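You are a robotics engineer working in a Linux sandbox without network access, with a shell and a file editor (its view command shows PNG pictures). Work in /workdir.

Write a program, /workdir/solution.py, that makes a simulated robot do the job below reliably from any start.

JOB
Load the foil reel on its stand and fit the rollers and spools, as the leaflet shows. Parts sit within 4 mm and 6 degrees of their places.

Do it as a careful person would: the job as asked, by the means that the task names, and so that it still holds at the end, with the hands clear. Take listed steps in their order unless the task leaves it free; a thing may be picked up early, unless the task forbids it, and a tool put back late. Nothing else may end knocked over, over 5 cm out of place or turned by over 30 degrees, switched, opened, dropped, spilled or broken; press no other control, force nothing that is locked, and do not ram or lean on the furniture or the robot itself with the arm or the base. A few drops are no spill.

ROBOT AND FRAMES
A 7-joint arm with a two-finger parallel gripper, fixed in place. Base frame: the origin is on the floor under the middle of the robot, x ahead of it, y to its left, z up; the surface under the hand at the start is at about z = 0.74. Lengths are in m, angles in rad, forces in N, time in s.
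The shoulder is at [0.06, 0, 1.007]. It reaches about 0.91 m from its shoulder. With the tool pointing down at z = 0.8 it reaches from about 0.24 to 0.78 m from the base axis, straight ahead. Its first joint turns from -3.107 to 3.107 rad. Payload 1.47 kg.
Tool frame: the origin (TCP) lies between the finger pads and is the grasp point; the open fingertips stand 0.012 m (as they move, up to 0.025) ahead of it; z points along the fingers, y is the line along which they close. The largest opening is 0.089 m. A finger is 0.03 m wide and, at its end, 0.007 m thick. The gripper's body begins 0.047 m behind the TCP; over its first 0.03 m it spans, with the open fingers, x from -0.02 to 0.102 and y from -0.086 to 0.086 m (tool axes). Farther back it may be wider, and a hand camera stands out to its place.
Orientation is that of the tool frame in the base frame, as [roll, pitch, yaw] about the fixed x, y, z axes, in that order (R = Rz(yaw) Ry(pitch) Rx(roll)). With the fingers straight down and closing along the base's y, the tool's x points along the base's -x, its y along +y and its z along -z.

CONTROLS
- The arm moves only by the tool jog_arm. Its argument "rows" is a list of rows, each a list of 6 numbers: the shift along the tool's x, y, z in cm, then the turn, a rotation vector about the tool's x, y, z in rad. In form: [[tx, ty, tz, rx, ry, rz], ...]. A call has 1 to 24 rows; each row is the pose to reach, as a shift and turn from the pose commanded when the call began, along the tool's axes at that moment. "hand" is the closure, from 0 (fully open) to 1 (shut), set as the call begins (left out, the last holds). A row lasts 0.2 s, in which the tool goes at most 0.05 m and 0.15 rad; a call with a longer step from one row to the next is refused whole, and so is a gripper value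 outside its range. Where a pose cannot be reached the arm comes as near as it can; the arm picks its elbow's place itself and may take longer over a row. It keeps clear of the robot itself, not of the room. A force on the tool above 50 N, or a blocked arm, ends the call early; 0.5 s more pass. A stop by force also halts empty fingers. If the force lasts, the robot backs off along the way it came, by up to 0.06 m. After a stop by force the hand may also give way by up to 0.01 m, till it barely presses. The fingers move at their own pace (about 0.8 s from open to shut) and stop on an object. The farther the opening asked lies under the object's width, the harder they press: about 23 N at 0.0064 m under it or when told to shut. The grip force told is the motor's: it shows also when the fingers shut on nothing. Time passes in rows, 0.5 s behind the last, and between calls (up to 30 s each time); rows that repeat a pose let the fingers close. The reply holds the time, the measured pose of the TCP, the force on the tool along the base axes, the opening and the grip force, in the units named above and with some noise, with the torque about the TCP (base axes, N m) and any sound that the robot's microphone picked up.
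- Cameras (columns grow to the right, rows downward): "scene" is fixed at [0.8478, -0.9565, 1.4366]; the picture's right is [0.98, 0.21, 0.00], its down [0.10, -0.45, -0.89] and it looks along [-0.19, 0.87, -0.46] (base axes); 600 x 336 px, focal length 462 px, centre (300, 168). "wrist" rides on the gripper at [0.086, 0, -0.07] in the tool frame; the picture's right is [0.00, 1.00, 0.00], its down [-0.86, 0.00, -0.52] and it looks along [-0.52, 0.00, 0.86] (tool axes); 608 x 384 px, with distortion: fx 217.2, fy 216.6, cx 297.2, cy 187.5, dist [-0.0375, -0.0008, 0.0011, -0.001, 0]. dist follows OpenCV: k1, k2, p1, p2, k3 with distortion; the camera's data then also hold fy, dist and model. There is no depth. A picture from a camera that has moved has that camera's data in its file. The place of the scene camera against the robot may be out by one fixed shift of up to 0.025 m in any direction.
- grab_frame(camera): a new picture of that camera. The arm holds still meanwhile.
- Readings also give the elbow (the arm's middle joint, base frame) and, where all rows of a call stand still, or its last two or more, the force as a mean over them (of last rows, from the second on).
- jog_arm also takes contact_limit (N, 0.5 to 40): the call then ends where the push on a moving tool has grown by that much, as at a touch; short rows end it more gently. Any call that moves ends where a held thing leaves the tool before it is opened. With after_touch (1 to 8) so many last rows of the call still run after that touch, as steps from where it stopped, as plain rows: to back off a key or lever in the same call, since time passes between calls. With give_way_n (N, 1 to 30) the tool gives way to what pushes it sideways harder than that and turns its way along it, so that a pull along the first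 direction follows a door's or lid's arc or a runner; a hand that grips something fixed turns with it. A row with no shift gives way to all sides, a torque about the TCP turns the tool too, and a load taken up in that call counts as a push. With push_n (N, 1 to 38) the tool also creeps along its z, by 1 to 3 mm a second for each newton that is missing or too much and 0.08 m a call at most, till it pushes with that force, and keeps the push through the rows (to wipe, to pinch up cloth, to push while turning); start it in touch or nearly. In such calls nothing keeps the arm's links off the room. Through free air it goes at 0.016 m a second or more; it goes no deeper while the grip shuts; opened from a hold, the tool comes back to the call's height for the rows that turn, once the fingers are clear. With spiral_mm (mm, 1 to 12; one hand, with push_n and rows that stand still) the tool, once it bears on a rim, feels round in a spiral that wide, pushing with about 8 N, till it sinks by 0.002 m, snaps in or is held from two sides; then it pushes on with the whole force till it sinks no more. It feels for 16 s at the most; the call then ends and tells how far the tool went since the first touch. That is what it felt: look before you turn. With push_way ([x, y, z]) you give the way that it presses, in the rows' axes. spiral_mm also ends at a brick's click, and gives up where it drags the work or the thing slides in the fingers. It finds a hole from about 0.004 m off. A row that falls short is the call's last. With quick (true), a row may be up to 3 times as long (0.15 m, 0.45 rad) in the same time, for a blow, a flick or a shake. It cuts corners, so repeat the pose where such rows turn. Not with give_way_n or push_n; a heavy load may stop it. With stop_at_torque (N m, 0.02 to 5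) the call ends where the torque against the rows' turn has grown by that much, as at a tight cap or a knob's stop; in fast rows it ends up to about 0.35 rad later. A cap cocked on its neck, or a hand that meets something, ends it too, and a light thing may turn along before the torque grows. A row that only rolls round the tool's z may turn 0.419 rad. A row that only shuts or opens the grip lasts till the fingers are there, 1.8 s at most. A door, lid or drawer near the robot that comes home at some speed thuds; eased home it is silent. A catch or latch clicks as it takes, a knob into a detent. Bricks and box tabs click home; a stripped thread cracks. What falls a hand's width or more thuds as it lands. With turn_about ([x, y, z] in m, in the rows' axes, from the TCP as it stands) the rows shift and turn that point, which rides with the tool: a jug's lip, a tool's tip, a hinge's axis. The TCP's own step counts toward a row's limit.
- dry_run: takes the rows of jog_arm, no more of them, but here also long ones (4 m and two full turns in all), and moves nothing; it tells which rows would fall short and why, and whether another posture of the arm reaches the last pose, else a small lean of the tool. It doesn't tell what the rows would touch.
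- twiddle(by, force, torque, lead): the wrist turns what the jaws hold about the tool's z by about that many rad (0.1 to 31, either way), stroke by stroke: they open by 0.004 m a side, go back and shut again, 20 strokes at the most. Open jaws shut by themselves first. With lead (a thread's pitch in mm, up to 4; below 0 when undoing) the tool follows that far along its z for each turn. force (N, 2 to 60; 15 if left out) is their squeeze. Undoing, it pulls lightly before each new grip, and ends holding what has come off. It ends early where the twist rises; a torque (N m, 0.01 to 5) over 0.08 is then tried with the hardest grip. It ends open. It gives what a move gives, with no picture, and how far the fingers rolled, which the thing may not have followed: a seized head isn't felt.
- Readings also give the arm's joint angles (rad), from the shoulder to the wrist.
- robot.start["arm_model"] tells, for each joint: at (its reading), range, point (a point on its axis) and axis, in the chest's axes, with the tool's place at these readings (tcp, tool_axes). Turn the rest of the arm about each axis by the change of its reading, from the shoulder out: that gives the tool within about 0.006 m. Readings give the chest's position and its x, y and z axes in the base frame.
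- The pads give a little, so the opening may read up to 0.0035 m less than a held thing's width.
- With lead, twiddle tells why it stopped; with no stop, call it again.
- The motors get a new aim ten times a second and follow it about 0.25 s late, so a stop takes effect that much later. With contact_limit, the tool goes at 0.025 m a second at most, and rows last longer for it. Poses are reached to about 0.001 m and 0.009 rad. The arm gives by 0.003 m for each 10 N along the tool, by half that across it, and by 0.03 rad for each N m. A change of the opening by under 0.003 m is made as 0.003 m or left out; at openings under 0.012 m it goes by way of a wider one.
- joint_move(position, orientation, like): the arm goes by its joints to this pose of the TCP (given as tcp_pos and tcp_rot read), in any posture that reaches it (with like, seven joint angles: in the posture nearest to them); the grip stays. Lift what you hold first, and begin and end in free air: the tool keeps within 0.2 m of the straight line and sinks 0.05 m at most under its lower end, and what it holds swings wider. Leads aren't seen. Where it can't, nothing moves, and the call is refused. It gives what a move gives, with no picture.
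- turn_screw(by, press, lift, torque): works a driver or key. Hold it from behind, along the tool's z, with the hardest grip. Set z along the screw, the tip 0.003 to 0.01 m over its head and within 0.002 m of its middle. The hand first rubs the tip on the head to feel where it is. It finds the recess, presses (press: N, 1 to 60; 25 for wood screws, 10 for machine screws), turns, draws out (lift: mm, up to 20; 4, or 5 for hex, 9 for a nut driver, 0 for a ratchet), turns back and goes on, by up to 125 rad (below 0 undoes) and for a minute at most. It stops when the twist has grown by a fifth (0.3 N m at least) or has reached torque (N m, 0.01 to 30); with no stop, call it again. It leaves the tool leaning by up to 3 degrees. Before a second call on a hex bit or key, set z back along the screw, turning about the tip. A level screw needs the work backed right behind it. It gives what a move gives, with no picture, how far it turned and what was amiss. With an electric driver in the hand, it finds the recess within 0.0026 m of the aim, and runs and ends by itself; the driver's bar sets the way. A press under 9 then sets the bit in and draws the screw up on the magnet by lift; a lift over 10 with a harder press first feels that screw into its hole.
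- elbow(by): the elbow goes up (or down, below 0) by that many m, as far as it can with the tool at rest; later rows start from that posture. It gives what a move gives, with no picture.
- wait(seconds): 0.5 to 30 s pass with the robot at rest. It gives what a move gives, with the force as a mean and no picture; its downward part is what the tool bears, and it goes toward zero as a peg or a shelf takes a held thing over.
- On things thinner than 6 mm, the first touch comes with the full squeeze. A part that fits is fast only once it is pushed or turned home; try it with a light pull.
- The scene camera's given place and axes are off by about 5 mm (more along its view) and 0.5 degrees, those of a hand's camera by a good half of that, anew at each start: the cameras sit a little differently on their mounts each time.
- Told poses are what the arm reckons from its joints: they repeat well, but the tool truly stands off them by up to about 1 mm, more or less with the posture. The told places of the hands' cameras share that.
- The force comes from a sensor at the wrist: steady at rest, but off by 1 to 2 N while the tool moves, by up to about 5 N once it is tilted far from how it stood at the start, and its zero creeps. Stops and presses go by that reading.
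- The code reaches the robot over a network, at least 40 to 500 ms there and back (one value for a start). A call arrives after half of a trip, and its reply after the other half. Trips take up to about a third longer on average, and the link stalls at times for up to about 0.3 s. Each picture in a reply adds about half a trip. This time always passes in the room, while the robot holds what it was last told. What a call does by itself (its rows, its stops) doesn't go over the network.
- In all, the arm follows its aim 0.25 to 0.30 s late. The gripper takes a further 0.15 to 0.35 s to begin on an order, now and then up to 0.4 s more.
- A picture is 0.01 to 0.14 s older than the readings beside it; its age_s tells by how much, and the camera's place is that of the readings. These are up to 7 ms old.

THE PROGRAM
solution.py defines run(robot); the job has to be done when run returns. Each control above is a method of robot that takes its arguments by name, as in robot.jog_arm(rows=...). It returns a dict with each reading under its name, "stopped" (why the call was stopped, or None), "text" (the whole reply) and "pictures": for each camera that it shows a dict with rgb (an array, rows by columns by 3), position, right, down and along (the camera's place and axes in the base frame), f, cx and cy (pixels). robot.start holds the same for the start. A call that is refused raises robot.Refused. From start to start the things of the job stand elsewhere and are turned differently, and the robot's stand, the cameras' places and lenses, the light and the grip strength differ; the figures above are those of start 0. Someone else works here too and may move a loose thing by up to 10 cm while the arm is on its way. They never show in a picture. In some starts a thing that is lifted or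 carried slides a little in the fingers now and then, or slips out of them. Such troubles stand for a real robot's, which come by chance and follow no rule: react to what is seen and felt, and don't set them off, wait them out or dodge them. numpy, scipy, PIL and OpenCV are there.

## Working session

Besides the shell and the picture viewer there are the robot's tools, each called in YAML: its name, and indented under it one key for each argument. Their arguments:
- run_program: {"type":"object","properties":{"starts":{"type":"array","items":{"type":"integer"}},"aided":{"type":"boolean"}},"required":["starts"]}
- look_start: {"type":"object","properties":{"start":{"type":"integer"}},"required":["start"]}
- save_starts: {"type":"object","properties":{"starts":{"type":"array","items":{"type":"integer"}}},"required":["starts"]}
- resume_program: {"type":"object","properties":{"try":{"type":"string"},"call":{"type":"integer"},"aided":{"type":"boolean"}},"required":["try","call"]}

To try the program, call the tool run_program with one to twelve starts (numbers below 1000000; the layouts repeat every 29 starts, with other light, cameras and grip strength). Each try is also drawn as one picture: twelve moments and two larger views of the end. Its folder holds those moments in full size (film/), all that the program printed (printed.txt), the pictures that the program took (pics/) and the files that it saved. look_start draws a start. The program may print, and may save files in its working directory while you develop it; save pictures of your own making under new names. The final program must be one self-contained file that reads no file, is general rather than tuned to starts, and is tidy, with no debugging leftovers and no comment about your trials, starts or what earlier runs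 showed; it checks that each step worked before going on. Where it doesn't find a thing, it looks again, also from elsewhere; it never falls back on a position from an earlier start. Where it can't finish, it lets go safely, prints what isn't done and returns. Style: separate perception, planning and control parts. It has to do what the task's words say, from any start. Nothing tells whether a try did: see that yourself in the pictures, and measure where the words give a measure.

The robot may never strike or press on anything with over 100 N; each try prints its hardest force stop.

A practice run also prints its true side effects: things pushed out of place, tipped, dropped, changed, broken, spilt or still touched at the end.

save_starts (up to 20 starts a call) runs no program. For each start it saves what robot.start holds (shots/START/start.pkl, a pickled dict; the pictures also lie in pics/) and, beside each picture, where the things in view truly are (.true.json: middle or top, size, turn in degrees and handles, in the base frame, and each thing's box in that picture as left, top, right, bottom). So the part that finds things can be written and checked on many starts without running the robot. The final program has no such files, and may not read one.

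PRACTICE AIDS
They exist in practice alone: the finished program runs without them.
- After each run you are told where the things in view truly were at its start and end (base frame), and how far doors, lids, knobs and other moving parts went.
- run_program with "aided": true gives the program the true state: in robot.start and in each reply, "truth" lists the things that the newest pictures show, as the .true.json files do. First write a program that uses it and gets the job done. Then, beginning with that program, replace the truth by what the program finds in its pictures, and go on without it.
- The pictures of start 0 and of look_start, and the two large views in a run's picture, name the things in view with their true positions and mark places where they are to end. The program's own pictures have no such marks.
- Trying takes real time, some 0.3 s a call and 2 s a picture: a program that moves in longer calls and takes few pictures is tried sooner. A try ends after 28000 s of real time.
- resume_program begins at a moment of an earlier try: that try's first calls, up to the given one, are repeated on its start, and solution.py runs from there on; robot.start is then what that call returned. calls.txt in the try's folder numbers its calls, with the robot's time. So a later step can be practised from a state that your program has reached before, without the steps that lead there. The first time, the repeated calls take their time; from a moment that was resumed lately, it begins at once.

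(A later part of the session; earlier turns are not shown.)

run_program:
  starts: [3]
  aided: true

```text
start 3: the program ran to its end; ended at 144 s after 84 calls; force stops 0; side effects: none; picture: runs/005_start3/film.png
truly, at the start (base frame, m): cork brake disc middle [0.2, 0.364, 0.782], turned 45.0 degrees; core cone middle [0.3, 0.506, 0.806], turned 101.0 degrees; core cone middle [0.591, -0.004, 0.806], turned 169.0 degrees; narrow foil reel middle [0.207, 0.596, 0.812], turned 45.0 degrees; brass collar middle [0.513, 0.053, 0.771], turned 45.0 degrees; lock pin middle [0.754, 0.091, 0.761], turned -100.0 degrees; guide roller middle [0.131, 0.499, 0.763], turned -135.0 degrees; edge spool middle [0.515, 0.163, 0.767], turned -133.0 degrees; guide roller middle [0.085, 0.453, 0.763], turned -135.0 degrees; edge spool middle [0.482, 0.095, 0.767], turned -136.0 degrees
truly, at the end (base frame, m): cork brake disc middle [0.2, 0.364, 0.782], turned 45.0 degrees; core cone middle [0.3, 0.506, 0.806], turned 101.0 degrees; core cone middle [0.591, -0.004, 0.806], turned 169.0 degrees; narrow foil reel middle [0.207, 0.596, 0.812], turned 45.0 degrees; brass collar middle [0.513, 0.053, 0.771], turned 45.0 degrees; lock pin middle [0.754, 0.091, 0.761], turned -100.0 degrees; guide roller middle [0.131, 0.499, 0.763], turned -135.0 degrees; edge spool middle [0.515, 0.163, 0.767], turned -133.0 degrees; guide roller middle [0.085, 0.453, 0.763], turned -135.0 degrees; edge spool middle [0.482, 0.095, 0.767], turned -136.0 degrees; reel stand middle [0.396, 0.325, 0.816], turned -45.0 degrees; reel parts board middle [0.403, 0.304, 0.759], turned -45.0 degrees
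 0.0008  0.0005]
st6 [0.482 0.383 0.923] [ 0.74  0.59  0.    1.32 -0.01  1.47 -0.04] 0.0
[0.534, 0.609, 0.3, 1.312, -0.164, 1.491, 0.049] [0.2321, 0.1201, 1.2191] [-0.0005  0.0007  0.0007]
c2a [ 0.564 -0.03   0.902] [-0.18  0.05 -0.    2.29  0.81  0.63 -1.59] 0.0
[-0.028, 0.056, -0.15, 2.286, 0.813, 0.639, -1.595] [0.1279, -0.01, 1.2969] [ 0.0004  0.0013 -0.0007]
c2b [ 0.639 -0.012  0.896] [-0.04  0.74 -0.    1.15  0.04  1.58  0.13] 0.0
[0.094, 0.756, -0.216, 1.141, 0.176, 1.588, 0.052] [0.2979, 0.0109, 1.185] [ 0.0008  0.0013 -0.0009]
c2c [0.599 0.045 0.896] [ 0.2   0.39  0.    1.74 -0.33  1.16 -1.04] 0.0
[0.208, 0.396, -0.003, 1.731, -0.333, 1.161, -1.04] [0.2181, 0.033, 1.257] [0.0008 0.0018 0.0002]
col [0.487 0.028 0.827] [ 0.01  0.   -0.    2.58  1.21  0.4  -1.88] 0.0
[0.258, 0.003, -0.244, 2.583, 1.206, 0.394, -1.874] [0.114, 0.001, 1.3] [ 0.0007  0.0014 -0.0002]
col2 [0.513 0.061 0.838] [ 0.19  0.16  0.    2.25 -0.22  0.76 -1.3 ] 0.0
[0.173, 0.161, 0.019, 2.25, -0.222, 0.756, -1.307] [0.157, 0.0179, 1.288] [ 0.0003  0.0012 -0.0001]
sp [0.489 0.122 0.825] [ 0.27  0.14 -0.    2.33  0.02  0.65 -0.52] 0.0
[0.188, 0.136, 0.086, 2.332, 0.0, 0.658, -0.515] [0.1489, 0.0221, 1.2901] [0.0003 0.0008 0.0004]
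pin [0.727 0.064 0.807] [ 0.04  0.67  0.    1.7   0.83  0.5  -1.43] 0.0
[-0.07, 0.675, 0.136, 1.71, 0.702, 0.45, -1.36] [0.284, -0.0092, 1.203] [0.0004 0.0021 0.    ]
ck [0.173 0.337 0.838] [ 1.18 -0.28  0.    2.87 -1.34  0.21  1.68] 0.0
[1.166, -0.291, 0.017, 2.875, -1.33, 0.202, 1.67] [0.046, -0.0309, 1.303] [-0.0003 -0.0001  0.0011]
ck2 [0.191 0.382 0.855] [ 1.31  0.08  0.    2.27 -0.18  0.99 -0.58] 0.0
[1.904, 0.091, -0.595, 2.276, -0.126, 0.979, -0.621] [0.065, 0.0749, 1.2952] [-0.0008 -0.0007  0.0004]
ro [0.082 0.45  0.819] [ 1.58  0.09  0.    2.5  -1.21  0.41  1.9 ] 0.0
[1.578, 0.086, 0.0, 2.506, -1.211, 0.398, 1.895] [0.059, 0.0771, 1.294] [-0.001  -0.001   0.0004]
ro2 [0.085 0.499 0.86 ] [ 1.56  0.3   0.    1.96 -0.13  0.99 -0.71] 0.0
[1.812, 0.305, -0.265, 1.965, -0.035, 0.988, -0.784] [0.0409, 0.136, 1.2711] [-0.0013 -0.0011  0.001 ]
re [0.18  0.569 0.948] [ 1.43  0.15 -0.    2.07 -0.63  0.56  1.13] 0.0
[1.908, 0.161, -0.496, 2.091, -0.492, 0.513, 1.028] [0.0531, 0.0959, 1.289] [-0.0011 -0.0006  0.001 ]
re2 [0.143 0.659 0.92 ] [ 1.68  1.03 -0.36  0.67 -0.01  1.71 -0.91] 0.0232
c1 [0.274 0.48  0.902] [ 1.14  0.05  0.    2.37 -0.73  0.28  1.02] 0.0
[1.712, 0.045, -0.569, 2.384, -0.649, 0.255, 0.953] [0.08, 0.0611, 1.2979] [-0.0008 -0.0006  0.0009]
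```

```bash
cd /workdir; cat > mont.py <<'E'
import sys,cv2,numpy as np
# mont.py out scale cols files...
out,sc,cols=sys.argv[1],float(sys.argv[2]),int(sys.argv[3])
ims=[]
for f in sys.argv[4:]:
    im=cv2.imread(f); 
    if im is None: print('missing',f); continue
    im=cv2.resize(im,(int(608*sc),int(384*sc)),interpolation=cv2.INTER_CUBIC if sc>1 else cv2.INTER_AREA)
    cv2.putText(im,f.split('/')[-1],(4,16),0,0.55,(0,255,255),1); ims.append(im)
while len(ims)%cols: ims.append(ims[0]*0)
cv2.imwrite(out,np.vstack([np.hstack(ims[i:i+cols]) for i in range(0,len(ims),cols)]))
E
cd runs/005_start3; python3 ../../mont.py ../../v/a.png 1.5 2 top.png st0.png st1.png st2.png st3.png st4.png;  python3 ../../mont.py ../../v/b.png 1.5 2 st5.png st6.png c2a.png c2b.png c2c.png col.png; python3 ../../mont.py ../../v/c.png 1 3 col2.png sp.png pin.png ck.png ck2.png ro.png ro2.png re.png c1.png
```

```text
(no output)
```

View /workdir/v/a.png

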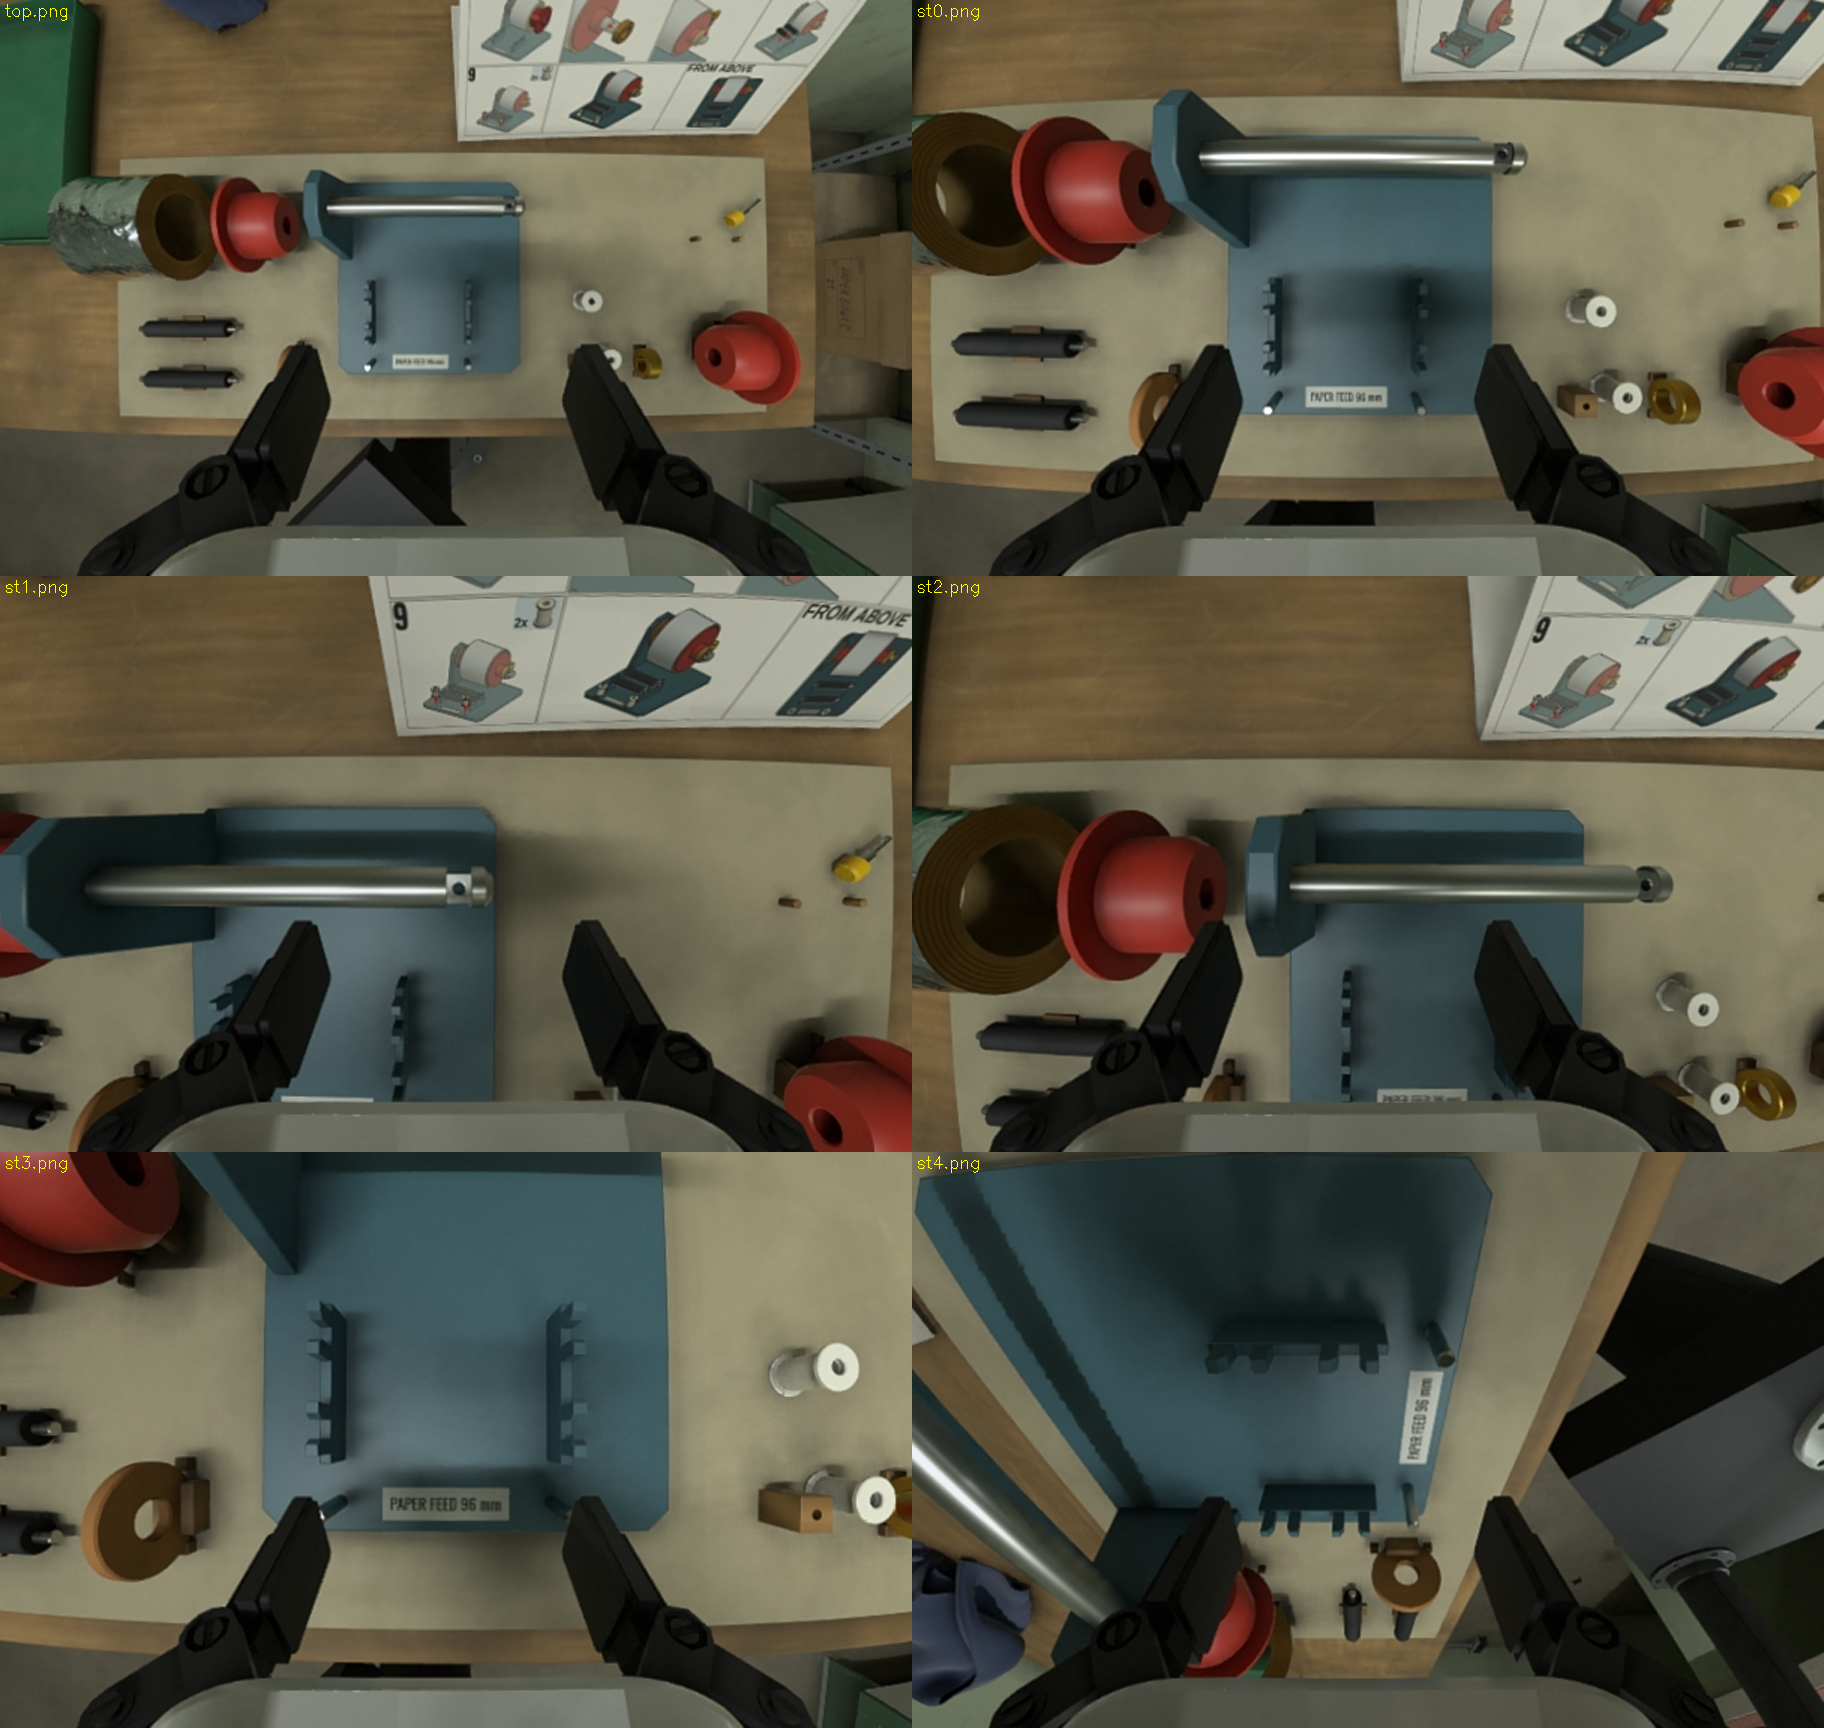

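View /workdir/v/b.png

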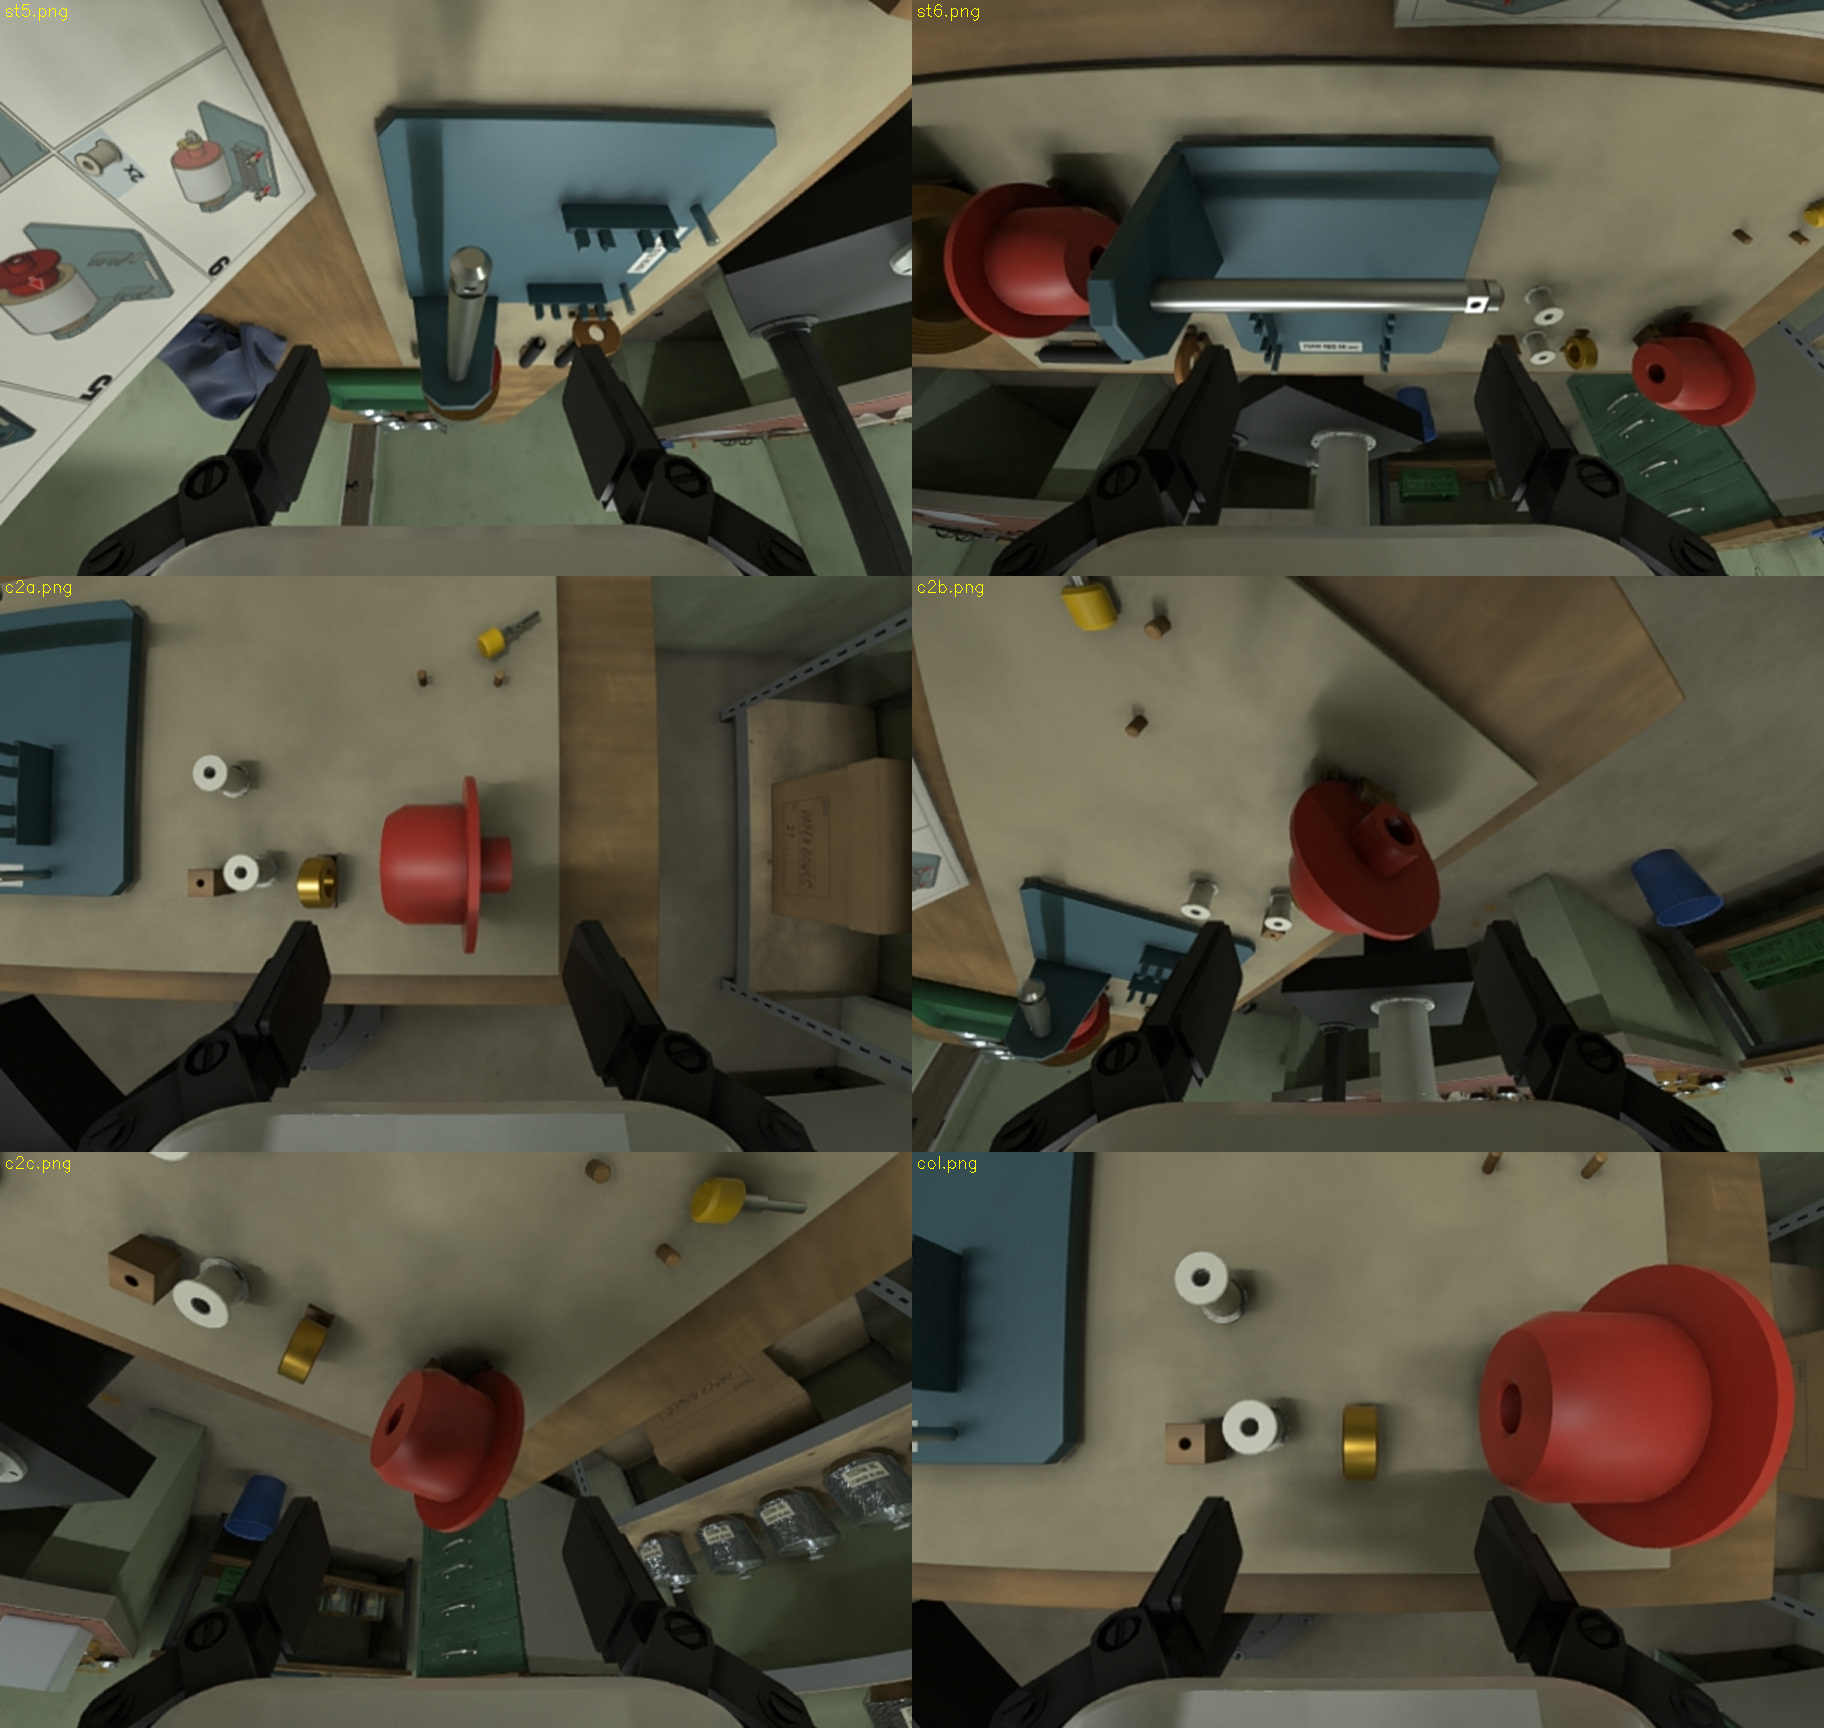

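View /workdir/v/c.png

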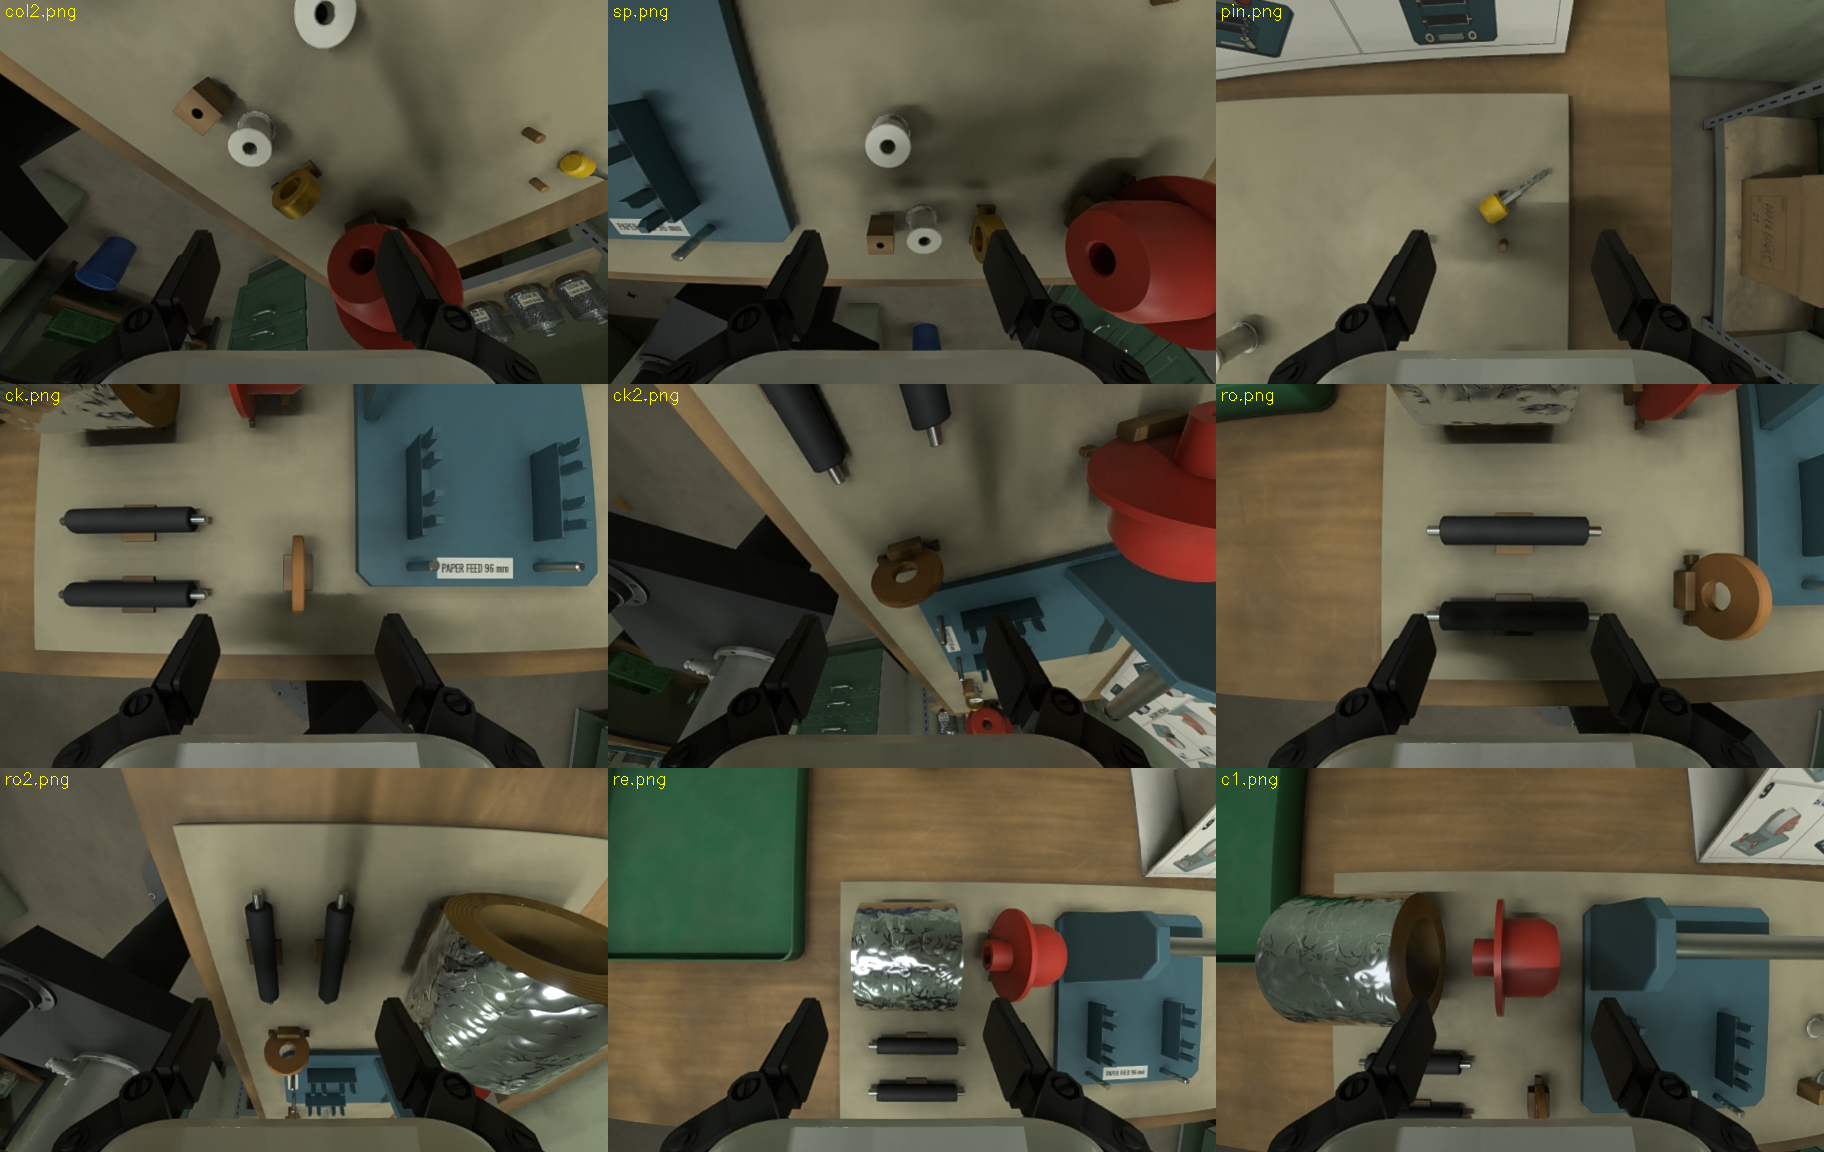

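```bash
cd /workdir; cat > crop.py <<'E'
import sys,cv2,numpy as np
# crop.py out scale cols  file:x0,y0,x1,y1 ...
out,sc,cols=sys.argv[1],int(sys.argv[2]),int(sys.argv[3]); ims=[]
for a in sys.argv[4:]:
    f,b=a.split(':'); x0,y0,x1,y1=map(int,b.split(','))
    im=cv2.imread(f)[y0:y1,x0:x1]
    im=(255*(im/255.)**0.7).astype(np.uint8)
    im=cv2.resize(im,None,fx=sc,fy=sc,interpolation=cv2.INTER_CUBIC)
    for x in range(-(-x0//20)*20,x1,20): cv2.putText(im,str(x),(int((x-x0+.5)*sc),12),0,.4,(0,255,255)); cv2.line(im,(int((x-x0+.5)*sc),0),(int((x-x0+.5)*sc),8),(0,255,255))
    for y in range(-(-y0//20)*20,y1,20): cv2.putText(im,str(y),(0,int((y-y0+.5)*sc)),0,.4,(0,255,255)); cv2.line(im,(0,int((y-y0+.5)*sc)),(8,int((y-y0+.5)*sc)),(0,255,255))
    ims.append(im)
H=max(i.shape[0] for i in ims);W=max(i.shape[1] for i in ims)
ims=[np.pad(i,((0,H-i.shape[0]),(0,W-i.shape[1]),(0,0))) for i in ims]
while len(ims)%cols: ims.append(ims[0]*0)
cv2.imwrite(out,np.vstack([np.hstack(ims[i:i+cols]) for i in range(0,len(ims),cols)]))
E
cd runs/005_start3; python3 ../../crop.py ../../v/a.png 5 2 st1.png:220,160,380,260 st4.png:180,80,380,260 st3.png:170,80,270,260 st5.png:260,120,460,290 ck.png:380,20,600,200 c2a.png:180,110,380,270;  python3 ../../crop.py ../../v/b.png 5 2 pin.png:230,140,370,260 c2c.png:380,0,560,100 col2.png:160,60,340,230 ro.png:440,150,600,270 ro.png:200,110,400,260 st2.png:200,140,320,270
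```

```text
(no output)
```

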